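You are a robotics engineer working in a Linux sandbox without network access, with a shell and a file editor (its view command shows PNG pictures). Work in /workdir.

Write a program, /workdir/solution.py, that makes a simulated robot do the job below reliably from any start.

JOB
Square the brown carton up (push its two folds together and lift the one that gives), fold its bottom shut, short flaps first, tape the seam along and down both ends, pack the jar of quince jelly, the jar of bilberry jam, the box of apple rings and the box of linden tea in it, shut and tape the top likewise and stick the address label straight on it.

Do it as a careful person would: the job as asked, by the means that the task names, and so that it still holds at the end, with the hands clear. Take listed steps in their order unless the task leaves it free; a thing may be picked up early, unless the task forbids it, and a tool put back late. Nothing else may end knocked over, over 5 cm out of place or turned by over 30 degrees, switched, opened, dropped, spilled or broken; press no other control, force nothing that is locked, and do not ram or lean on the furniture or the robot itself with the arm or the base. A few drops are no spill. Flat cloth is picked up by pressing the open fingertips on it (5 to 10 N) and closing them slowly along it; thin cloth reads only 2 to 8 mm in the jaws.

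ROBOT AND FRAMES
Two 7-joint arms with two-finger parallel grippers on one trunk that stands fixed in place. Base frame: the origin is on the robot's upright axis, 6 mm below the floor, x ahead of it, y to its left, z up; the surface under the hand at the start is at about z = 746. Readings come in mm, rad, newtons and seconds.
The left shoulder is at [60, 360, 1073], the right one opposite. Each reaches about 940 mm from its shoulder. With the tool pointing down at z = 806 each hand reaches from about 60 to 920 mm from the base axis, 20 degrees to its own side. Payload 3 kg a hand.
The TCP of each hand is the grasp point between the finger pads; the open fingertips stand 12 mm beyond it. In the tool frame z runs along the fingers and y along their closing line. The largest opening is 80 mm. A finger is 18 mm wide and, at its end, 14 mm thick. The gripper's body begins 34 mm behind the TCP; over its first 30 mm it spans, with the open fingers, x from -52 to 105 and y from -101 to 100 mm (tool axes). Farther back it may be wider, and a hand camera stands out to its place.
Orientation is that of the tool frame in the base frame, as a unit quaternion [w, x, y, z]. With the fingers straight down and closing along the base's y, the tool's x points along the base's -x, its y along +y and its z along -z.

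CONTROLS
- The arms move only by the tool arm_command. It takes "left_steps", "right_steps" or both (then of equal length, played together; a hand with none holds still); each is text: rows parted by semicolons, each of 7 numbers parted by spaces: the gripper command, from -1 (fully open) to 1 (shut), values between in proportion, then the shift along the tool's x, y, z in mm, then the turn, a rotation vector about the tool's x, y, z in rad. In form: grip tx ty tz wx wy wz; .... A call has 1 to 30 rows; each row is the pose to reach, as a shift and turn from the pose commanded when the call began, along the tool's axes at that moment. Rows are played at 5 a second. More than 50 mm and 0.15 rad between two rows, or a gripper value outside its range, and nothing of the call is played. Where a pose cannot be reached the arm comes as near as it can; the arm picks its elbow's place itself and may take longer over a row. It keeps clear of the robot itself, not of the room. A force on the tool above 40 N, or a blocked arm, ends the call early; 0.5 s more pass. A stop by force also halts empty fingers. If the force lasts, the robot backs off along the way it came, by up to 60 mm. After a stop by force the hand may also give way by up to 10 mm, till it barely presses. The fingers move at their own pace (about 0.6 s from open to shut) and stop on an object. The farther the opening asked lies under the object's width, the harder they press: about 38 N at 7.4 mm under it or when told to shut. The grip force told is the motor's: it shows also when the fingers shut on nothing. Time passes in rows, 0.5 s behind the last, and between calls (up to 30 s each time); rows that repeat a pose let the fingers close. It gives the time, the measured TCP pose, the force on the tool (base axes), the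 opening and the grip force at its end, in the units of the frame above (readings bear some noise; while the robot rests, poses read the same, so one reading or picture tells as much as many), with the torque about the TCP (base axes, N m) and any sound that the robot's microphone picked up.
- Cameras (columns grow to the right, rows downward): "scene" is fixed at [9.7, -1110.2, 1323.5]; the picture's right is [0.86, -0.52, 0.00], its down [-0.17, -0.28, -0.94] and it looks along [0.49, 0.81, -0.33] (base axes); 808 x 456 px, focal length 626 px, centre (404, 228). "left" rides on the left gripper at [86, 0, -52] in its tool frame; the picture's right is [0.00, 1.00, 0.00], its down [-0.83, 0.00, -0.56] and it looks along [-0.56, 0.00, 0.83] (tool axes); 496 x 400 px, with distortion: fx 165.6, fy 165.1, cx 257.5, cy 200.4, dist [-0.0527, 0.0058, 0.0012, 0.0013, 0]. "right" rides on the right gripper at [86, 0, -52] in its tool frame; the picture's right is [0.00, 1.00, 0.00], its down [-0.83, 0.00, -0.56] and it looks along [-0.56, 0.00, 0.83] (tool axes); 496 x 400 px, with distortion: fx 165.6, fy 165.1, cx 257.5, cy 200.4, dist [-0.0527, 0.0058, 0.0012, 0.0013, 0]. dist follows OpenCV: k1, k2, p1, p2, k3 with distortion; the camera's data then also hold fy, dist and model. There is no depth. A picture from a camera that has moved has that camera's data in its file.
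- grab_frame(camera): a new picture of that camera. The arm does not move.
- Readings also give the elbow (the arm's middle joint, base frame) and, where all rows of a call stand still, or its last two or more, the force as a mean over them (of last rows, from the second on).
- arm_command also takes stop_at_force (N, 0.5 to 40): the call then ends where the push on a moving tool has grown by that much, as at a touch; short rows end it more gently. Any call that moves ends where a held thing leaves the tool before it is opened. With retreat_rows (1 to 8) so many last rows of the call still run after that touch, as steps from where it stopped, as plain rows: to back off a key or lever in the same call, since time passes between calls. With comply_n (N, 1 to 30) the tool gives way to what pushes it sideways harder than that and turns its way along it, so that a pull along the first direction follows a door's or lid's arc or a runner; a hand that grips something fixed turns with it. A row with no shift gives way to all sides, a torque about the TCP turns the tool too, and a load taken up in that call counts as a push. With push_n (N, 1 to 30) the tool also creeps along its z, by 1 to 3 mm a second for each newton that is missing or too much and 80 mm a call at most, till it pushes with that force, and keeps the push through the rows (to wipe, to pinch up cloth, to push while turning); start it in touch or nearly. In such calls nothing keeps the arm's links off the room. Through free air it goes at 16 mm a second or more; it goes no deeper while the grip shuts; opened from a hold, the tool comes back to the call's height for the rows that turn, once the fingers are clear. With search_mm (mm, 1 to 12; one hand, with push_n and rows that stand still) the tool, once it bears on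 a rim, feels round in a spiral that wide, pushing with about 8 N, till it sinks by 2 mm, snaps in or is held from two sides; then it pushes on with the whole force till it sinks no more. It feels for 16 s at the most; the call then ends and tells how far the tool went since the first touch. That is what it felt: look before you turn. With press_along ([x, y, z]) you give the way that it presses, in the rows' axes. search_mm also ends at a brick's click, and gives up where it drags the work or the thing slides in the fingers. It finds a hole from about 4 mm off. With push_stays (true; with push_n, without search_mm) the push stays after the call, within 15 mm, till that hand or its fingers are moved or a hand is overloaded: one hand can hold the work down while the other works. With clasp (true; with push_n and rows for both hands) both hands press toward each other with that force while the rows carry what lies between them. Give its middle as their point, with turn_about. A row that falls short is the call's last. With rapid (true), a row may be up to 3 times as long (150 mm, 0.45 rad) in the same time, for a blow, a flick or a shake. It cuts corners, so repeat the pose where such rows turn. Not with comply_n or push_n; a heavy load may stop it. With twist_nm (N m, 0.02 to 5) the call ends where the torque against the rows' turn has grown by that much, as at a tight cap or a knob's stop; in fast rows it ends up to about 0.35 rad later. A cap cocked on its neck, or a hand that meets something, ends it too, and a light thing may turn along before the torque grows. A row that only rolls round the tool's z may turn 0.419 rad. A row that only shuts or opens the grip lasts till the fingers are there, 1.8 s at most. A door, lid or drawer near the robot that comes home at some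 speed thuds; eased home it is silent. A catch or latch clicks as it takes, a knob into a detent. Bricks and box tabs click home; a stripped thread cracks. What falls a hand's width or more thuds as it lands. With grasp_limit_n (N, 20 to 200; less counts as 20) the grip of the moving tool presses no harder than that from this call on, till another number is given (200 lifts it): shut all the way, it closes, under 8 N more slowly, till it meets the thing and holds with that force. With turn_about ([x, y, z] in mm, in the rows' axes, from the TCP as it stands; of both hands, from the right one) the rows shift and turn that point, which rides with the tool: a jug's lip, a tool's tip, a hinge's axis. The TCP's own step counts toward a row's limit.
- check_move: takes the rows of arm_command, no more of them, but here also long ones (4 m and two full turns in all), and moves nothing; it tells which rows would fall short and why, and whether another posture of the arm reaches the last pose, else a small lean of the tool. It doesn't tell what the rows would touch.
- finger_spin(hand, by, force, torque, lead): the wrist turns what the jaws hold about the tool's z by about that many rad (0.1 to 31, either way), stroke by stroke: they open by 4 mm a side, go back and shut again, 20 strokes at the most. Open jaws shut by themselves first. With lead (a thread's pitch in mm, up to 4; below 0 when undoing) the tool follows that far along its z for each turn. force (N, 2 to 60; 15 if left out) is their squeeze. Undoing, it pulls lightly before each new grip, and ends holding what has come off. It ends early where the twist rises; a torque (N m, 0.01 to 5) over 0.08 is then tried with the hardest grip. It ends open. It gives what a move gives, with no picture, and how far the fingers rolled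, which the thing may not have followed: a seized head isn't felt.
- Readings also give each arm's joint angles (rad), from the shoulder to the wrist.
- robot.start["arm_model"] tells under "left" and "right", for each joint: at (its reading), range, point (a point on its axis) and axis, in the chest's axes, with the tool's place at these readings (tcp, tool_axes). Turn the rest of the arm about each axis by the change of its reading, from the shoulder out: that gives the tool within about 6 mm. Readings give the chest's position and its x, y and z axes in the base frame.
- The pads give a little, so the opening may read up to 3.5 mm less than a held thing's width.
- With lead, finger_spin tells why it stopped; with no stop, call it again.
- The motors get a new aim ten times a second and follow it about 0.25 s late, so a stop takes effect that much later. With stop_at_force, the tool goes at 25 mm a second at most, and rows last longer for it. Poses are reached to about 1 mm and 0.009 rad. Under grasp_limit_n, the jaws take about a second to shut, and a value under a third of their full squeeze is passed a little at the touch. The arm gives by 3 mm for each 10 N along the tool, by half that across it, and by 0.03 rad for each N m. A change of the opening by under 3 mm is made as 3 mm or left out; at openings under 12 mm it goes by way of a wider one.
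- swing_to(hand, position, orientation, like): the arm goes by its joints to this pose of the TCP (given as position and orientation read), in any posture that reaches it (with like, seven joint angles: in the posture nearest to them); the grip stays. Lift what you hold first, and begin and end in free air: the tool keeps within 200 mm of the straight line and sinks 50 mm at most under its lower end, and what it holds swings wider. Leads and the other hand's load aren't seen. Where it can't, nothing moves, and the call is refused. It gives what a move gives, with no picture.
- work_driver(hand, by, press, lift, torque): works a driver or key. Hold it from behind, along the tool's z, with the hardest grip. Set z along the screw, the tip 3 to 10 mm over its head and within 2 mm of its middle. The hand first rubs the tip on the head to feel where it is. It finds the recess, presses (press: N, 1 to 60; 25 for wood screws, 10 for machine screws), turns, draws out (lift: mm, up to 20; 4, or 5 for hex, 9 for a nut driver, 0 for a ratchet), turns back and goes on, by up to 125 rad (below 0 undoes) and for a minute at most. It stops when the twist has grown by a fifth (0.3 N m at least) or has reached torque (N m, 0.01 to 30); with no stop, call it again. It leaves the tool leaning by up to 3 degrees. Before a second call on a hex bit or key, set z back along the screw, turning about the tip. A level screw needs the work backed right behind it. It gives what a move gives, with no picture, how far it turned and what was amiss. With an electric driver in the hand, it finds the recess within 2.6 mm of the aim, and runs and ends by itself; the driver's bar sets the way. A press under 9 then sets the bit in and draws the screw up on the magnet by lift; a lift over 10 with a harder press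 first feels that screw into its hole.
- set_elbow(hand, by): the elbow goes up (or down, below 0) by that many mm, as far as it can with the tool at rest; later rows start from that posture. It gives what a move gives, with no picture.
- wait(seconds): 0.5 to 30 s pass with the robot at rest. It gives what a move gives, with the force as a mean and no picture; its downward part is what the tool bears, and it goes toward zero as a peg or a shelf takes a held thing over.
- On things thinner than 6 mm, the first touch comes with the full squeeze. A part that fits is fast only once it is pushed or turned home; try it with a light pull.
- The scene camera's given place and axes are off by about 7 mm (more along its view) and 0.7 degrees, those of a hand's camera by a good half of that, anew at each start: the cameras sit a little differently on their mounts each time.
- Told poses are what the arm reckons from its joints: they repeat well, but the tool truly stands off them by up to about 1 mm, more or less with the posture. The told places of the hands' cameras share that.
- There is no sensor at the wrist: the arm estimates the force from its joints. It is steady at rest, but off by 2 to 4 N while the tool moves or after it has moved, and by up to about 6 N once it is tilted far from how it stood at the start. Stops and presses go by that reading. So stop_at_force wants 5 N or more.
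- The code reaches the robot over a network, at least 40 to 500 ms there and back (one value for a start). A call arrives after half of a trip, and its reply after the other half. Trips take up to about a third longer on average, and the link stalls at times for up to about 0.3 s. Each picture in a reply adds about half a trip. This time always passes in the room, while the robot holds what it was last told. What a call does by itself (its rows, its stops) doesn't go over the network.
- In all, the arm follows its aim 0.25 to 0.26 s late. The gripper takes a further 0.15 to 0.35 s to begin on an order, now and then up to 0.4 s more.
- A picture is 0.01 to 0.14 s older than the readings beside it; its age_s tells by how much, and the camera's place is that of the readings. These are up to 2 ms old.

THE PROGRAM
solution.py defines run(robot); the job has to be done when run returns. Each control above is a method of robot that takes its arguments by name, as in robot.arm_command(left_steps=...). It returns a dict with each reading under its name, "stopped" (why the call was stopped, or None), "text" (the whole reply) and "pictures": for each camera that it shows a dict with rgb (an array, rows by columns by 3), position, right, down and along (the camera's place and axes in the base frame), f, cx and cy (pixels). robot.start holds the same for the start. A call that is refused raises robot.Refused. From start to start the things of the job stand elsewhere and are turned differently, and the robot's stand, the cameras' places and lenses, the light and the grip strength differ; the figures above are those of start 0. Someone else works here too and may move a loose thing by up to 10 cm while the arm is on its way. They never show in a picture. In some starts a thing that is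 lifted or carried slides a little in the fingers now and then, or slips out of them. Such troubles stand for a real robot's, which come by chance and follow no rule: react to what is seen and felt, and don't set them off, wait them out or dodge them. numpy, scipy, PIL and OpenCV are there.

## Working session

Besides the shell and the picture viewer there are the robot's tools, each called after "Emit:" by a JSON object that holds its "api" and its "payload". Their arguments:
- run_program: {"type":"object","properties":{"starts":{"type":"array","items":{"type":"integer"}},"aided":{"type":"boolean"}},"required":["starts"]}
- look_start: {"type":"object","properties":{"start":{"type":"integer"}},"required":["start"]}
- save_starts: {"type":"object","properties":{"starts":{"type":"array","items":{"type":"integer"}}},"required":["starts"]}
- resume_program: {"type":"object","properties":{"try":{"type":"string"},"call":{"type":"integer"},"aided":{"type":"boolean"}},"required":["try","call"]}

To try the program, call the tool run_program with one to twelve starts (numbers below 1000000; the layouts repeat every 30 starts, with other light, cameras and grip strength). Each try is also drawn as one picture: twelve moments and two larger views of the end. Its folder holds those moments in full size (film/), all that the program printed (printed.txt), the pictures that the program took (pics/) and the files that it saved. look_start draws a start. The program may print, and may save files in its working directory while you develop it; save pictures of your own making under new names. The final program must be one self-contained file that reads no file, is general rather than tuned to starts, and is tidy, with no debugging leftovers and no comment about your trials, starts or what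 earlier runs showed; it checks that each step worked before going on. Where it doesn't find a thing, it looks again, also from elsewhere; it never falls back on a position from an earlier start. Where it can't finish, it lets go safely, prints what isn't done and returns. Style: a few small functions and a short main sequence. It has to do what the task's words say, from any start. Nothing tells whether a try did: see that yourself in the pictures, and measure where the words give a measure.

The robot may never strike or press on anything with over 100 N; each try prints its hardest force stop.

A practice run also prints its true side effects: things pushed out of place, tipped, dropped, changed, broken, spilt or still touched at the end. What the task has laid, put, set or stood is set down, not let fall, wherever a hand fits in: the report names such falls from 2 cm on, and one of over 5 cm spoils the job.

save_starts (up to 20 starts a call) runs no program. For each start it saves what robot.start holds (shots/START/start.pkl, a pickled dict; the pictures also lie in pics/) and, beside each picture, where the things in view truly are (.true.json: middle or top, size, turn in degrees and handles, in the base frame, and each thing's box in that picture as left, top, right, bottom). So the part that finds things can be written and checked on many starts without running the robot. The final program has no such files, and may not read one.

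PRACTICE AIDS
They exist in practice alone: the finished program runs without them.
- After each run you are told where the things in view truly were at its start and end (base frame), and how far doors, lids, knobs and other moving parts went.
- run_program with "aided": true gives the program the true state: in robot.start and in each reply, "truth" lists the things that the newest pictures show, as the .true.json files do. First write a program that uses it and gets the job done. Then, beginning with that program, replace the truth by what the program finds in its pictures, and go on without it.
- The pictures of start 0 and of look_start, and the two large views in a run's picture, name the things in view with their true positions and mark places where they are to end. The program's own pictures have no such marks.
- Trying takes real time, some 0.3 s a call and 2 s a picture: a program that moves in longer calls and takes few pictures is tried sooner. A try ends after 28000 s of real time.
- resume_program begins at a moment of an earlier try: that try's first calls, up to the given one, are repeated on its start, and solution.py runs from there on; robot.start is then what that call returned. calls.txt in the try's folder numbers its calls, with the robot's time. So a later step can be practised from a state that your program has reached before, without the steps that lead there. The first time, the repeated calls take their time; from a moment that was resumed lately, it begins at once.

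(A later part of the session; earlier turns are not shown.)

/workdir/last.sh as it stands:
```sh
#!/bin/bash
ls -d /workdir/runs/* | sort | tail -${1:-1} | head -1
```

```bash
cd /workdir; cat $(./last.sh)/log.txt | grep -v '] look' | cut -c1-220; ./show.py -1 5 310 right:1,2,3,4 left::
```

```text
[1] t=2.2  
      r [489.0, -457.2, 828.3] err [-0.3 -0.3  0.3] 0.4 F [0.1, 0.6, 0.8] T [-0.2, 0.25, 0.05] gap 50.0 0.0 q [-0.11, 0.2, -0.1, 2.6, 0.07, 0.35, -0.4]
[2] t=4.0  
      r [488.9, -457.0, 767.8] err [-0.4 -0.1 -0.2] 0.3 F [0.8, -0.3, 0.8] T [-0.07, 0.31, 0.12] gap 50.0 0.1 q [-0.14, 0.39, -0.06, 2.56, 0.12, 0.2, -0.43]
[4] t=5.7  
      r [488.6, -457.0, 767.8] err [-0.7 -0.1 -0.2] 0.1 F [-2.3, 0.2, 6.4] T [0.32, 0.51, 0.2] gap 22.1 37.8 q [-0.14, 0.39, -0.06, 2.56, 0.12, 0.2, -0.43]
[5] t=8.2  
      r [488.9, -456.6, 868.1] err [-0.4  0.3  0.1] 0.2 F [0.4, -0.1, -4.5] T [-0.07, 0.41, -0.01] gap 22.1 37.7 q [-0.1, 0.08, -0.12, 2.6, 0.01, 0.47, -0.35]
{'name': 'blue tape gun', 'centre': [532.0, -433.0, 866.0], 'size': [307.0, 125.0, 58.0], 'yaw': 7.0, 'tilt': 0, 'foot_top_z': [836.0, 896.0], 'handles': [[441.0, -462.0, 867.0]]}
[7] t=9.9  
      r [488.1, -457.4, 1048.1] err [-1.2 -0.5  0.1] 0.3 F [-0.9, -0.2, -3.7] T [-0.13, 0.37, 0.05] gap 22.1 38.4 q [-0.11, -0.3, -0.11, 2.46, -0.04, 0.99, -0.31]
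[8] t=14.1  
      l [519.9, 28.8, 845.6] err [-0.1 -0.7 -0.2] 0.2 F [-1.3, 0.5, 1.5] T [0.14, -0.14, -0.12] gap 80.0 0.0 q [0.24, 0.41, 0.36, 2.25, 0.99, 0.36, -1.93]
      r [592.1, -62.6, 987.9] err [ 0.2 -0.6  0.2] 0.2 F [-0.5, -1.4, -1.0] T [-0.28, -0.05, 0.04] gap 22.1 37.5 q [0.05, 0.42, 0.15, 2.11, 1.69, 1.42, 0.42]
{'name': 'blue tape gun', 'centre': [617.0, -61.0, 945.0], 'size': [307.0, 125.0, 58.0], 'yaw': 0.0, 'tilt': 90, 'foot_top_z': [783.0, 1108.0], 'handles': [[583.0, -61.0, 1034.0]]}
[11] t=16.8  STOP stopped in row 2 (right hand): the force on the tool changed by as much as was asked; the commanded pose now lies on the row's line, as far along as the tool got
      r [592.7, -62.0, 952.6] err [ 0.8 -0.   9.9] 0.2 F [-1.3, -2.0, -1.0] T [-0.08, -0.04, -0.04] gap 22.1 38.0 q [0.05, 0.5, 0.15, 2.09, 1.68, 1.42, 0.36]
z 24.863978826960874
[13] t=18.5  
      r [591.9, -62.0, 952.4] err [-0.  -0.   3.8] 0.4 F [-0.6, -2.0, 8.9] T [-0.27, -0.04, 0.08] gap 22.1 38.4 q [0.05, 0.5, 0.15, 2.09, 1.68, 1.42, 0.36]
[14] t=20.5  
      r [572.3, -61.8, 952.5] err [0.4 0.2 3.9] 0.9 F [1.8, -1.6, 10.2] T [-0.04, -0.33, 0.3] gap 22.1 38.2 q [0.04, 0.47, 0.15, 2.15, 1.7, 1.42, 0.32]
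{'name': 'blue tape gun', 'centre': [598.0, -60.0, 911.0], 'size': [307.0, 125.0, 58.0], 'yaw': 1.0, 'tilt': 90, 'foot_top_z': [748.0, 1073.0], 'handles': [[563.0, -61.0, 999.0]]}
[16] t=23.3  
      r [532.2, -61.8, 952.6] err [0.3 0.2 4. ] 0.7 F [0.8, -1.4, 10.9] T [-0.1, -0.15, 0.1] gap 22.1 38.6 q [0.04, 0.39, 0.17, 2.29, 1.72, 1.43, 0.27]
{'name': 'blue tape gun', 'centre': [557.0, -60.0, 911.0], 'size': [307.0, 125.0, 58.0], 'yaw': 2.0, 'tilt': 90, 'foot_top_z': [748.0, 1073.0], 'handles': [[523.0, -60.0, 1000.0]]}
[18] t=26.4  
      r [482.2, -61.6, 952.9] err [0.3 0.4 4.3] 0.8 F [0.9, -2.0, 11.7] T [-0.05, -0.33, 0.12] gap 22.1 38.5 q [0.04, 0.29, 0.19, 2.44, 1.76, 1.43, 0.21]
{'name': 'blue tape gun', 'centre': [507.0, -60.0, 911.0], 'size': [307.0, 125.0, 58.0], 'yaw': 1.0, 'tilt': 90, 'foot_top_z': [748.0, 1073.0], 'handles': [[473.0, -60.0, 1000.0]]}
[21] t=29.4  
      r [451.2, -62.5, 973.0] err [-0.7 -0.5  0.4] 0.1 F [-0.6, -1.8, -1.2] T [-0.19, 0.19, 0.09] gap 22.1 38.1 q [0.04, 0.17, 0.21, 2.55, 1.78, 1.44, 0.23]
[23] t=34.1  
      r [545.9, -62.2, 955.7] err [-1.1 -0.2 -0.4] 0.5 F [-0.7, -2.6, -1.4] T [-0.18, -0.16, 0.08] gap 22.1 37.2 q [0.02, 0.41, 0.18, 2.25, 1.72, 1.42, 0.82]
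[25] t=37.2  
      r [585.3, -62.3, 925.4] err [-0.9 -0.3  0. ] 0.2 F [-0.8, -1.6, -0.7] T [-0.14, -0.15, 0.14] gap 22.1 38.2 q [0.02, 0.56, 0.17, 2.09, 1.68, 1.41, 1.1]
[27] t=40.3  
      r [615.8, -62.2, 885.7] err [-0.3 -0.2  0.1] 0.2 F [-0.6, -1.9, -1.8] T [0.11, -0.11, 0.08] gap 22.1 38.2 q [0.02, 0.71, 0.17, 1.94, 1.66, 1.4, 1.36]
[29] t=42.8  
      r [585.3, -62.5, 895.5] err [-0.8 -0.5 -0.1] 0.2 F [0.2, -1.0, -1.0] T [-0.09, -0.33, 0.06] gap 22.1 38.2 q [0.02, 0.63, 0.18, 2.06, 1.67, 1.4, 1.32]
['jar of quince jelly', 'brown carton inside', 'jar of bilberry jam', 'box of apple rings', 'box of linden tea', 'address label', 'blue tape gun', 'brown carton left wall', 'brown carton front top flap', 'brown carton le
```

View /workdir/tmp/m.png

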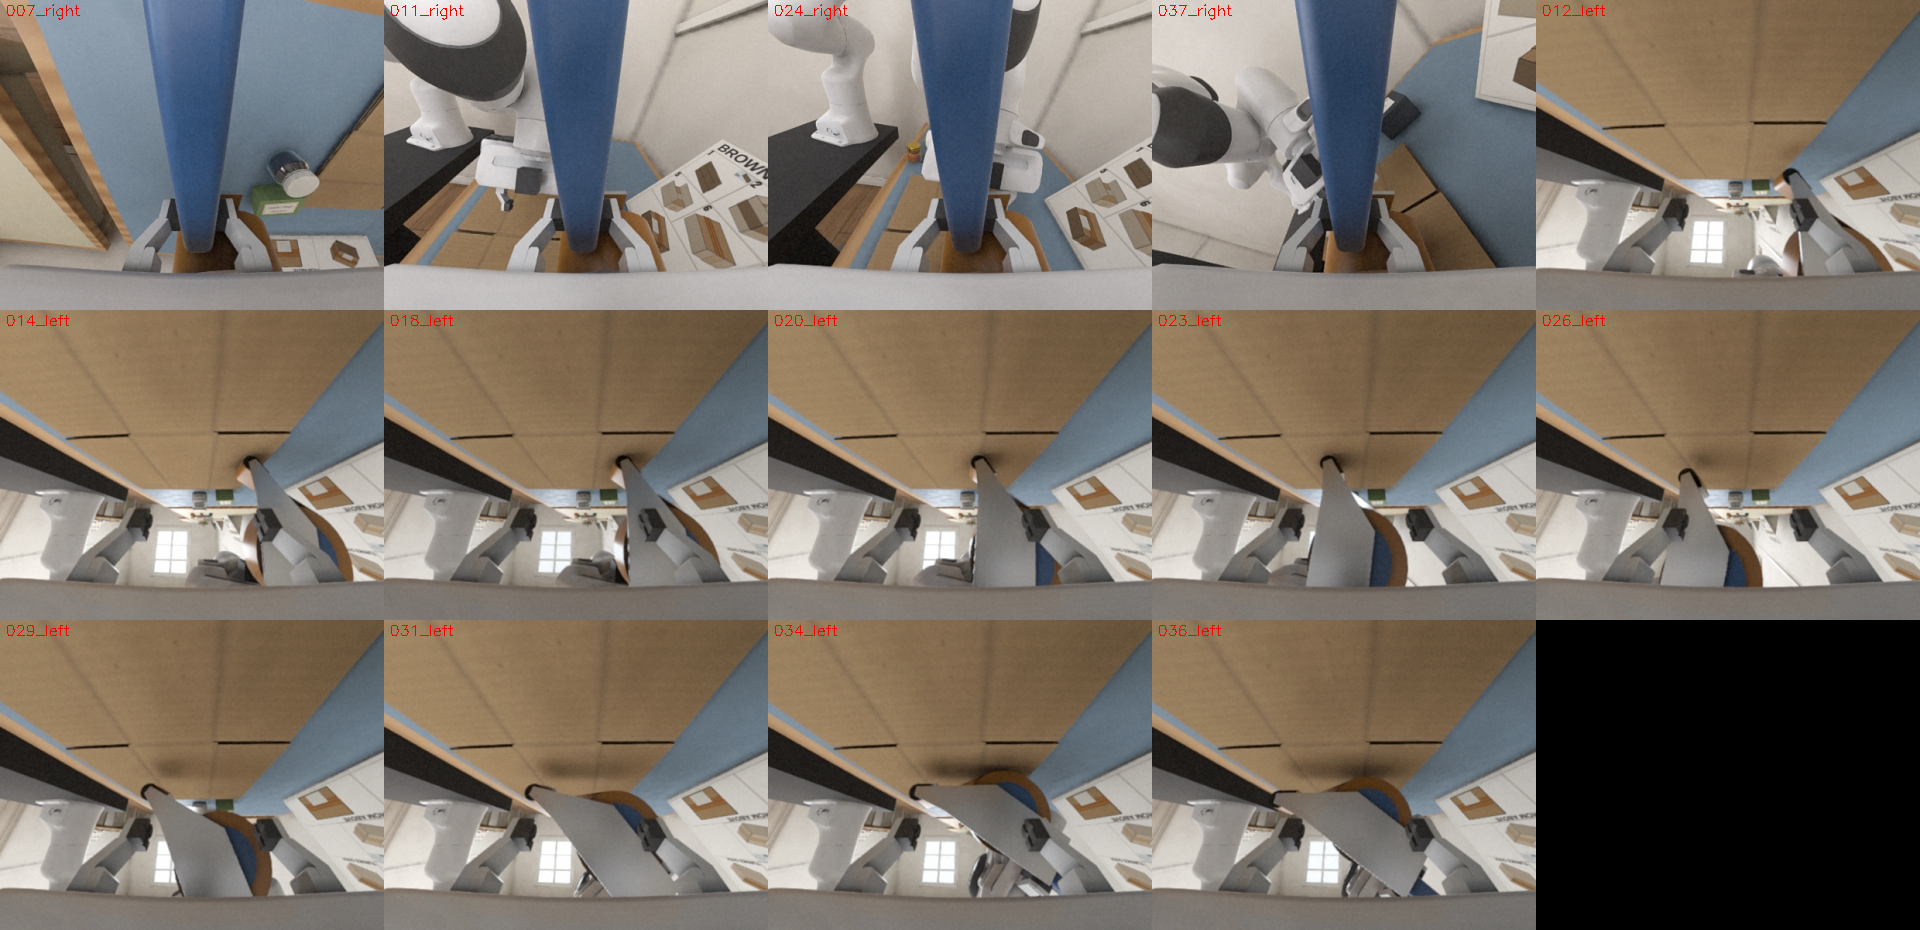

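```bash
cd /workdir && ls && ls dev runs tmp && cat dev/lib0.py
```

```text
__pycache__
dev
last.sh
lg.sh
mk.sh
pics
runs
shots
show.py
solution.py
start0
tmp
dev:
e1.py
e2.py
e3.py
e4.py
lib0.py

runs:
003_start19
004_start29
005_start5
006_start5
007_start5
008_start5
009_start5
010_start5
011_start5
012_start19

tmp:
a.png
m.png
mont.py
truth.py
vis.py
import numpy as np, cv2, json
from scipy.spatial.transform import Rotation as Rot, Slerp
np.set_printoptions(precision=1, suppress=True, linewidth=200)
import builtins
_L=open('log.txt','w')
def print(*a): builtins.print(*a,file=_L,flush=True)
A = lambda *v: np.array(v, float)
X, Y, Z = np.eye(3)
def unit(v): v = np.asarray(v, float); return v / np.linalg.norm(v)
def rot(axis, deg): return Rot.from_rotvec(unit(axis) * np.radians(deg)).as_matrix()
def tool(z, x):
    z = unit(z); x = unit(np.asarray(x, float) - z * (z @ np.asarray(x, float)))
    return np.column_stack([x, np.cross(z, x), z])
DOWN = tool(-Z, -X)
def pose(p, R):
    T = np.eye(4); T[:3, :3] = R; T[:3, 3] = p; return T
inv = np.linalg.inv
def between(a, b, t):
    w = Rot.from_matrix(a[:3, :3].T @ b[:3, :3]).as_rotvec()
    return pose(a[:3, 3] + t * (b[:3, 3] - a[:3, 3]), a[:3, :3] @ Rot.from_rotvec(w * t).as_matrix())
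def gapcmd(g): return float(np.clip(1 - g / 40, -1, 1))
CAM = pose([86, 0, -52], np.column_stack([[0, 1, 0], [-0.8274, 0, -0.5616], [-0.5616, 0, 0.8274]]))
def campose(eye, at, down):
    z = unit(np.asarray(at, float) - eye); d = unit(np.asarray(down, float) - z * (z @ np.asarray(down, float)))
    T = pose(eye, np.column_stack([np.cross(d, z), d, z])) @ inv(CAM)
    T[:3, :3] = Rot.from_matrix(T[:3, :3]).as_matrix()
    return T
class Bot:
    def __init__(s, robot):
        s.r = robot; s.last = robot.start; s.truth = {}; s.n = 0
        s.cmd = {h: s.meas(h) for h in ('left', 'right')}
        s.gap = {h: (s.last[h + '_finger_gap'] if s.last[h + '_finger_force'] < 5 else 0) for h in s.cmd}
        s.note(robot.start)
    def note(s, r):
        if 'left_position' in r: s.last = r
        for t in r.get('truth', []) or []: s.truth[t['name']] = t
        return r
    def call(s, name, **k):
        s.n += 1
        return s.note(getattr(s.r, name)(**k))
    def meas(s, h):
        w, x, y, z = s.last[h + '_orientation']
        return pose(s.last[h + '_position'], Rot.from_quat([x, y, z, w]).as_matrix())
    def force(s, h): return np.array(s.last[h + '_force'])
    def log(s, tag, hands=('left', 'right')):
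        r = s.last
        print(f"[{s.n}] t={r['time_s']} {tag}", 'STOP ' + str(r['stopped'])[:400] if r['stopped'] else '')
        for h in hands:
            e = inv(s.cmd[h]) @ s.meas(h)
            print('     ', h[0], r[h + '_position'], 'err', s.meas(h)[:3, 3] - s.cmd[h][:3, 3], round(np.degrees(Rot.from_matrix(e[:3, :3]).magnitude()), 1), 'F', r[h + '_force'], 'T', r[h + '_torque'], 'gap', r[h + '_finger_gap'], r[h + '_finger_force'], 'q', [round(q, 2) for q in r[h + '_joint angles']])
        extra = [l for l in r['text'].split('\n') if not l.startswith(('left_', 'right_', 'chest', 'time_s', 'truth', 'stopped in', 'stops so far', 'left joints allow', 'right joints allow'))]
        if extra: print('      ##', ' | '.join(extra)[:600])
    def move(s, left=None, right=None, v=200, w=40, lg=None, rg=None, tag='', hold=0, **k):
        way = {h: (list(p) if isinstance(p, list) else [p]) for h, p in (('left', left), ('right', right)) if p is not None}
        if lg is not None: s.gap['left'] = lg
        if rg is not None: s.gap['right'] = rg
        m = max([len(p) for p in way.values()] or [1])
        for h, g in (('left', lg), ('right', rg)):
            if g is not None and h not in way: way[h] = [s.cmd[h]]
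        for h in way: way[h] = [s.cmd[h]] + way[h] + [way[h][-1]] * (m - len(way[h]))
        rows = {h: [] for h in way}
        for i in range(m):
            n = 1
            for h in way:
                d = inv(way[h][i]) @ way[h][i + 1]
                n = max(n, int(np.ceil(np.linalg.norm(d[:3, 3]) / (v / 5) - 1e-6)), int(np.ceil(np.degrees(Rot.from_matrix(d[:3, :3]).magnitude()) / (w / 5) - 1e-6)))
            for h in way: rows[h] += [between(way[h][i], way[h][i + 1], (j + 1) / n) for j in range(n)]
        for h in way: rows[h] += [rows[h][-1]] * hold
        N = len(next(iter(rows.values())))
        for a in range(0, N, 30):
            args = {}
            for h in rows:
                t = []
                for T in rows[h][a:a + 30]:
                    d = inv(s.cmd[h]) @ T
                    t.append('%.3f ' % gapcmd(s.gap[h]) + ' '.join('%.2f' % x for x in d[:3, 3]) + ' ' + ' '.join('%.5f' % x for x in Rot.from_matrix(d[:3, :3]).as_rotvec()))
                args[h + '_steps'] = '; '.join(t)
            r = s.call('arm_command', **args, **k)
            for h in rows: s.cmd[h] = rows[h][min(a + 30, N) - 1]
            s.log(tag, list(rows))
            if r['stopped'] or 'push_n' in k or 'comply_n' in k:
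                for h in rows: s.cmd[h] = s.meas(h)
            if r['stopped']: break
        return r
    def swing(s, h, T, like=None):
        x, y, z, w = Rot.from_matrix(T[:3, :3]).as_quat()
        k = {} if like is None else {'like': [float(q) for q in like]}
        r = s.call('swing_to', hand=h, position=[float(v) for v in T[:3, 3]], orientation=[w, x, y, z], **k)
        s.cmd[h] = T
        s.log('swing', [h])
        if r['stopped']: s.cmd[h] = s.meas(h)
        return r
    def by(s, h, d): return pose(s.cmd[h][:3, 3] + d, s.cmd[h][:3, :3])
    def look(s, cam):
        s.truth_now = {}
        r = s.call('grab_frame', camera=cam)
        s.truth_now = {t['name']: t for t in r.get('truth', []) or []}
        print(f'[{s.n}] look', cam)
        return r['pictures'][cam]
    def state(s, cam='scene'):
        s.look(cam)
        ab = lambda n: ''.join(w[0] for w in n.split()[2:])
        t = s.truth_now
        print('      ', ' '.join(f"{ab(n)}={t[n]['now']:.0f}" for n in sorted(t, key=lambda n: ab(n)[::-1]) if 'now' in t[n]),
              [(t[n].get('centre', t[n].get('top')), t[n]['yaw'], t[n].get('tilt')) for n in ('brown carton', 'brown carton inside') if n in t])
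sd = lambda t: np.sin(np.radians(t)); cd = lambda t: np.cos(np.radians(t))
def at(R, p, tip=A(0, 0, 12)): return pose(p - R @ tip, R)
```

```bash
cd /workdir && cat dev/e4.py && cat mk.sh last.sh lg.sh show.py && cat runs/012*/calls.txt
```

```text
def run(robot):
    b = Bot(robot)
    t = b.truth['blue tape gun']; zt = t['foot_top_z'][0]
    G = pose(t['centre'], rot(Z, t['yaw']))
    grip = pose([-45, -16.5, 2], DOWN)
    T = G @ grip
    up = lambda T, h: pose(T[:3, 3] + Z * h, T[:3, :3])
    b.move(right=up(T, 60), rg=50); b.move(right=T, v=80, hold=2); b.look('right')
    b.move(rg=0, hold=2); b.move(right=up(T, 100), v=80, hold=3); b.look('right'); print(b.truth_now.get('blue tape gun'))
    roller = (inv(grip) @ A(142.5, -51.5, 0, 1))[:3]
    def gun(x, z, al): return at(rot(Y, al) @ rot(X, 90) @ DOWN, A(x, -60, zt + z), roller)
    b.move(right=up(T, 280))
    b.move(right=gun(590, 60, 80), left=campose(A(520, 130, zt + 110), A(520, -60, zt + 20), Z), hold=3)
    b.look('right'); print(b.truth_now.get('blue tape gun')); b.look('left')
    b.move(right=gun(590, 15, 80), stop_at_force=8); b.look('left')
    z = (b.meas('right') @ [*roller, 1])[2] - zt; print('z', z)
    b.move(right=gun(590, z - 4, 80), v=20, hold=3)
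    for x in (570, 530, 480):
        b.move(right=gun(x, z - 4, 80), v=30, hold=3); b.look('left'); print(b.truth_now.get('blue tape gun'))
    b.look('right')
    b.move(right=gun(450, z + 20, 80), v=30, hold=3); b.look('left')
    for al in (110, 125, 140):
        b.move(right=gun(450, z + 30, al), v=30, hold=3); b.look('left')
    b.move(right=gun(420, z + 40, 140), v=30, hold=3); b.look('left'); b.look('right'); print(list(b.truth_now))
#!/bin/bash
cd /workdir; cat "$@" > solution.py; python3 -m py_compile solution.py
#!/bin/bash
ls -d /workdir/runs/* | sort | tail -${1:-1} | head -1
#!/bin/bash
D=$(/workdir/last.sh ${1:-1}); echo $D; cat $D/log.txt | grep -v '\] look' | sed 's/ q \[.*//; s/ T \[[^]]*\]//' | cut -c1-220
#!/usr/bin/env python3
"""show.py [run-index-from-end] cols scale pattern...   montage of pictures of a run"""
import sys,glob,cv2,numpy as np,os
runs=sorted(glob.glob('/workdir/runs/*'),key=lambda r:int(os.path.basename(r).split('_')[0]))
a=sys.argv[1]
D=runs[int(a)] if a.startswith('-') else [r for r in runs if int(os.path.basename(r).split('_')[0])==int(a)][0]
cols=int(sys.argv[2]); H=int(sys.argv[3])
allf=sorted(glob.glob(D+'/pics/*.png'),key=lambda f:int(os.path.basename(f).split('_')[0]))
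fs=[]
for p in sys.argv[4:]:
    if ':' in p and p.split(':')[0] in('scene','left','right','all'):
        c,*sl=p.split(':'); l=[f for f in allf if (c=='all' or c in os.path.basename(f)) and '/000_' not in f]
        fs+= [l[int(i)] for i in sl[0].split(',')] if len(sl)==1 else l[slice(*[int(x) if x else None for x in sl])]
    else: fs+=sorted(glob.glob(D+'/pics/'+p+'*.png')) or sorted(glob.glob(D+'/'+p+'*.[pj][np]g'))
ims=[]
crop=os.environ.get('CROP')
for f in fs:
    im=cv2.imread(f)
    if crop and ('scene' in f or os.environ.get('ALL')):
        x0,y0,x1,y1=map(int,crop.split(','));im=im[y0:y1,x0:x1]
    s=H/im.shape[0]
    im=cv2.resize(im,(round(im.shape[1]*s),H),interpolation=cv2.INTER_AREA if s<1 else cv2.INTER_CUBIC)
    im=(255*(im/255.)**float(os.environ.get('G',0.75))).astype('u1')
    cv2.putText(im,os.path.basename(f)[:-4],(5,15),0,0.5,(0,0,255),1); ims.append(im)
rows=[np.hstack(ims[i:i+cols]) for i in range(0,len(ims),cols)]
W=max(r.shape[1] for r in rows)
cv2.imwrite('/workdir/tmp/m.png',np.vstack([np.pad(r,((0,0),(0,W-r.shape[1]),(0,0))) for r in rows]))
1 2.2 s arm_command
2 4.0 s arm_command
3 4.0 s grab_frame
4 5.7 s arm_command
5 8.2 s arm_command
6 8.3 s grab_frame
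7 9.9 s arm_command
8 14.1 s arm_command
9 14.2 s grab_frame
10 14.3 s grab_frame
11 16.8 s arm_command
12 16.9 s grab_frame
13 18.5 s arm_command
14 20.5 s arm_command
15 20.6 s grab_frame
16 23.3 s arm_command
17 23.4 s grab_frame
18 26.4 s arm_command
19 26.5 s grab_frame
20 26.8 s grab_frame
21 29.4 s arm_command
22 29.5 s grab_frame
23 34.1 s arm_command
24 34.2 s grab_frame
25 37.2 s arm_command
26 37.2 s grab_frame
27 40.3 s arm_command
28 40.4 s grab_frame
29 42.8 s arm_command
30 42.9 s grab_frame
31 43.0 s grab_frame
```

View /workdir/start0/pics/000_scene.png

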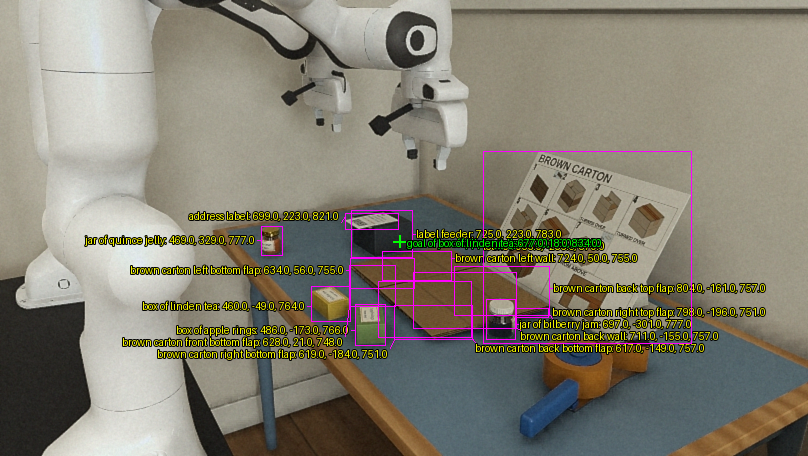

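```bash
cd /workdir && ./show.py 12 3 400 left:0:9 && ls runs/012*/ runs/012*/film && cat runs/012*/printed.txt | head -50; cat shots/19/pics/000_scene.true.json | head -c 6000
```

```text
runs/012_start19/:
calls.txt
film
film.png
log.txt
pics
printed.txt
solution.py

runs/012_start19/film:
00_0s.png
01_6s.png
02_6s.png
03_14s.png
04_20s.png
05_20s.png
06_26s.png
07_26s.png
08_34s.png
09_40s.png
10_40s.png
11_43s.png
{"time_s": 0.0, "things": [{"name": "jar of quince jelly", "centre": [327.0, 259.0, 768.0], "size": [52.0, 52.0, 62.0], "yaw": 126.0, "tilt": 0, "foot_top_z": [737.0, 799.0], "box": [198, 255, 232, 300]}, {"name": "brown carton inside", "top": [440.0, 61.0, 826.0], "size": [228.0, 158.0], "yaw": -88.0}, {"name": "jar of bilberry jam", "centre": [518.0, -306.0, 768.0], "size": [52.0, 52.0, 62.0], "yaw": -172.0, "tilt": 0, "foot_top_z": [737.0, 799.0], "box": [517, 363, 570, 439]}, {"name": "box of apple rings", "centre": [599.0, -288.0, 757.0], "size": [52.0, 85.0, 40.0], "yaw": 12.0, "tilt": 0, "foot_top_z": [737.0, 777.0], "box": [543, 349, 635, 422]}, {"name": "box of linden tea", "centre": [373.0, 360.0, 755.0], "size": [48.0, 75.0, 36.0], "yaw": -141.0, "tilt": 0, "foot_top_z": [737.0, 773.0], "box": [200, 250, 251, 281]}, {"name": "address label", "centre": [614.0, 296.0, 812.0], "size": [76.0, 114.0, 0.0], "yaw": -88.0, "tilt": 0, "foot_top_z": [812.0, 813.0], "box": [325, 219, 397, 235]}, {"name": "brown carton right top flap", "centre": [580.0, -140.0, 742.0], "handles": [[615.0, -139.0, 742.0]], "moves": "turns", "axis": [0.03, -1.0, 0.03], "pivot": [537.0, -141.0, 742.0], "now": -0.0, "shut_open": [90.0, 0.0], "box": [509, 375, 523, 382]}, {"name": "brown carton back top flap", "centre": [583.0, -105.0, 749.0], "handles": [[618.0, -104.0, 749.0]],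 "moves": "turns", "axis": [-0.03, 1.0, 0.0], "pivot": [540.0, -106.0, 749.0], "now": 0.0, "shut_open": [90.0, 0.0], "box": [404, 303, 554, 378]}, {"name": "brown carton right wall", "centre": [490.0, -143.0, 742.0], "moves": "turns", "axis": [-1.0, -0.03, 0.0], "pivot": [488.0, -58.0, 741.0], "now": 2.0, "shut_open": [90.0, 0.0], "box": [441, 382, 510, 406]}, {"name": "brown carton back wall", "centre": [490.0, -108.0, 749.0], "moves": "turns", "axis": [-1.0, -0.03, 0.0], "pivot": [493.0, -228.0, 747.0], "now": 178.0, "shut_open": [90.0, 0.0], "box": [339, 313, 512, 404]}, {"name": "blue tape gun", "centre": [532.0, -435.0, 766.0], "size": [307.0, 125.0, 58.0], "yaw": 7.0, "tilt": 0, "foot_top_z": [737.0, 795.0], "handles": [[441.0, -462.0, 766.0]], "box": [608, 389, 808, 456]}, {"name": "brown carton right bottom flap", "centre": [401.0, -145.0, 742.0], "handles": [[365.0, -119.0, 741.0]], "moves": "turns", "axis": [-0.03, 1.0, -0.03], "pivot": [444.0, -144.0, 742.0], "now": -0.0, "shut_open": [90.0, 0.0], "box": [306, 367, 441, 427]}, {"name": "brown carton back bottom flap", "centre": [396.0, -110.0, 749.0], "handles": [[362.0, -150.0, 749.0]], "moves": "turns", "axis": [0.03, -1.0, 0.0], "pivot": [439.0, -109.0, 749.0], "now": 0.0, "shut_open": [90.0, 0.0], "box": [282, 328, 438, 425]}, {"name": "label feeder", "centre": [639.0, 297.0, 775.0], "size": [120.0, 118.0, 75.0], "yaw": -88.0, "tilt": 0, "foot_top_z": [737.0, 812.0], "box": [334, 217, 416, 274]}, {"name": "leaflet", "centre": [877.0, -62.0, 870.0], "size": [420.0, 193.0, 265.0], "yaw": -88.0, "tilt": 0, "foot_top_z": [737.0, 1003.0], "box": [477, 133, 776, 359]}, {"name": "brown carton front top flap", "centre": [579.0, 65.0, 739.0], "handles": [[613.0, 66.0, 739.0]], "moves": "turns", "axis": [0.03, -1.0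, 0.0], "pivot": [535.0, 64.0, 739.0], "now": 0.0, "shut_open": [90.0, 0.0]}]}
```

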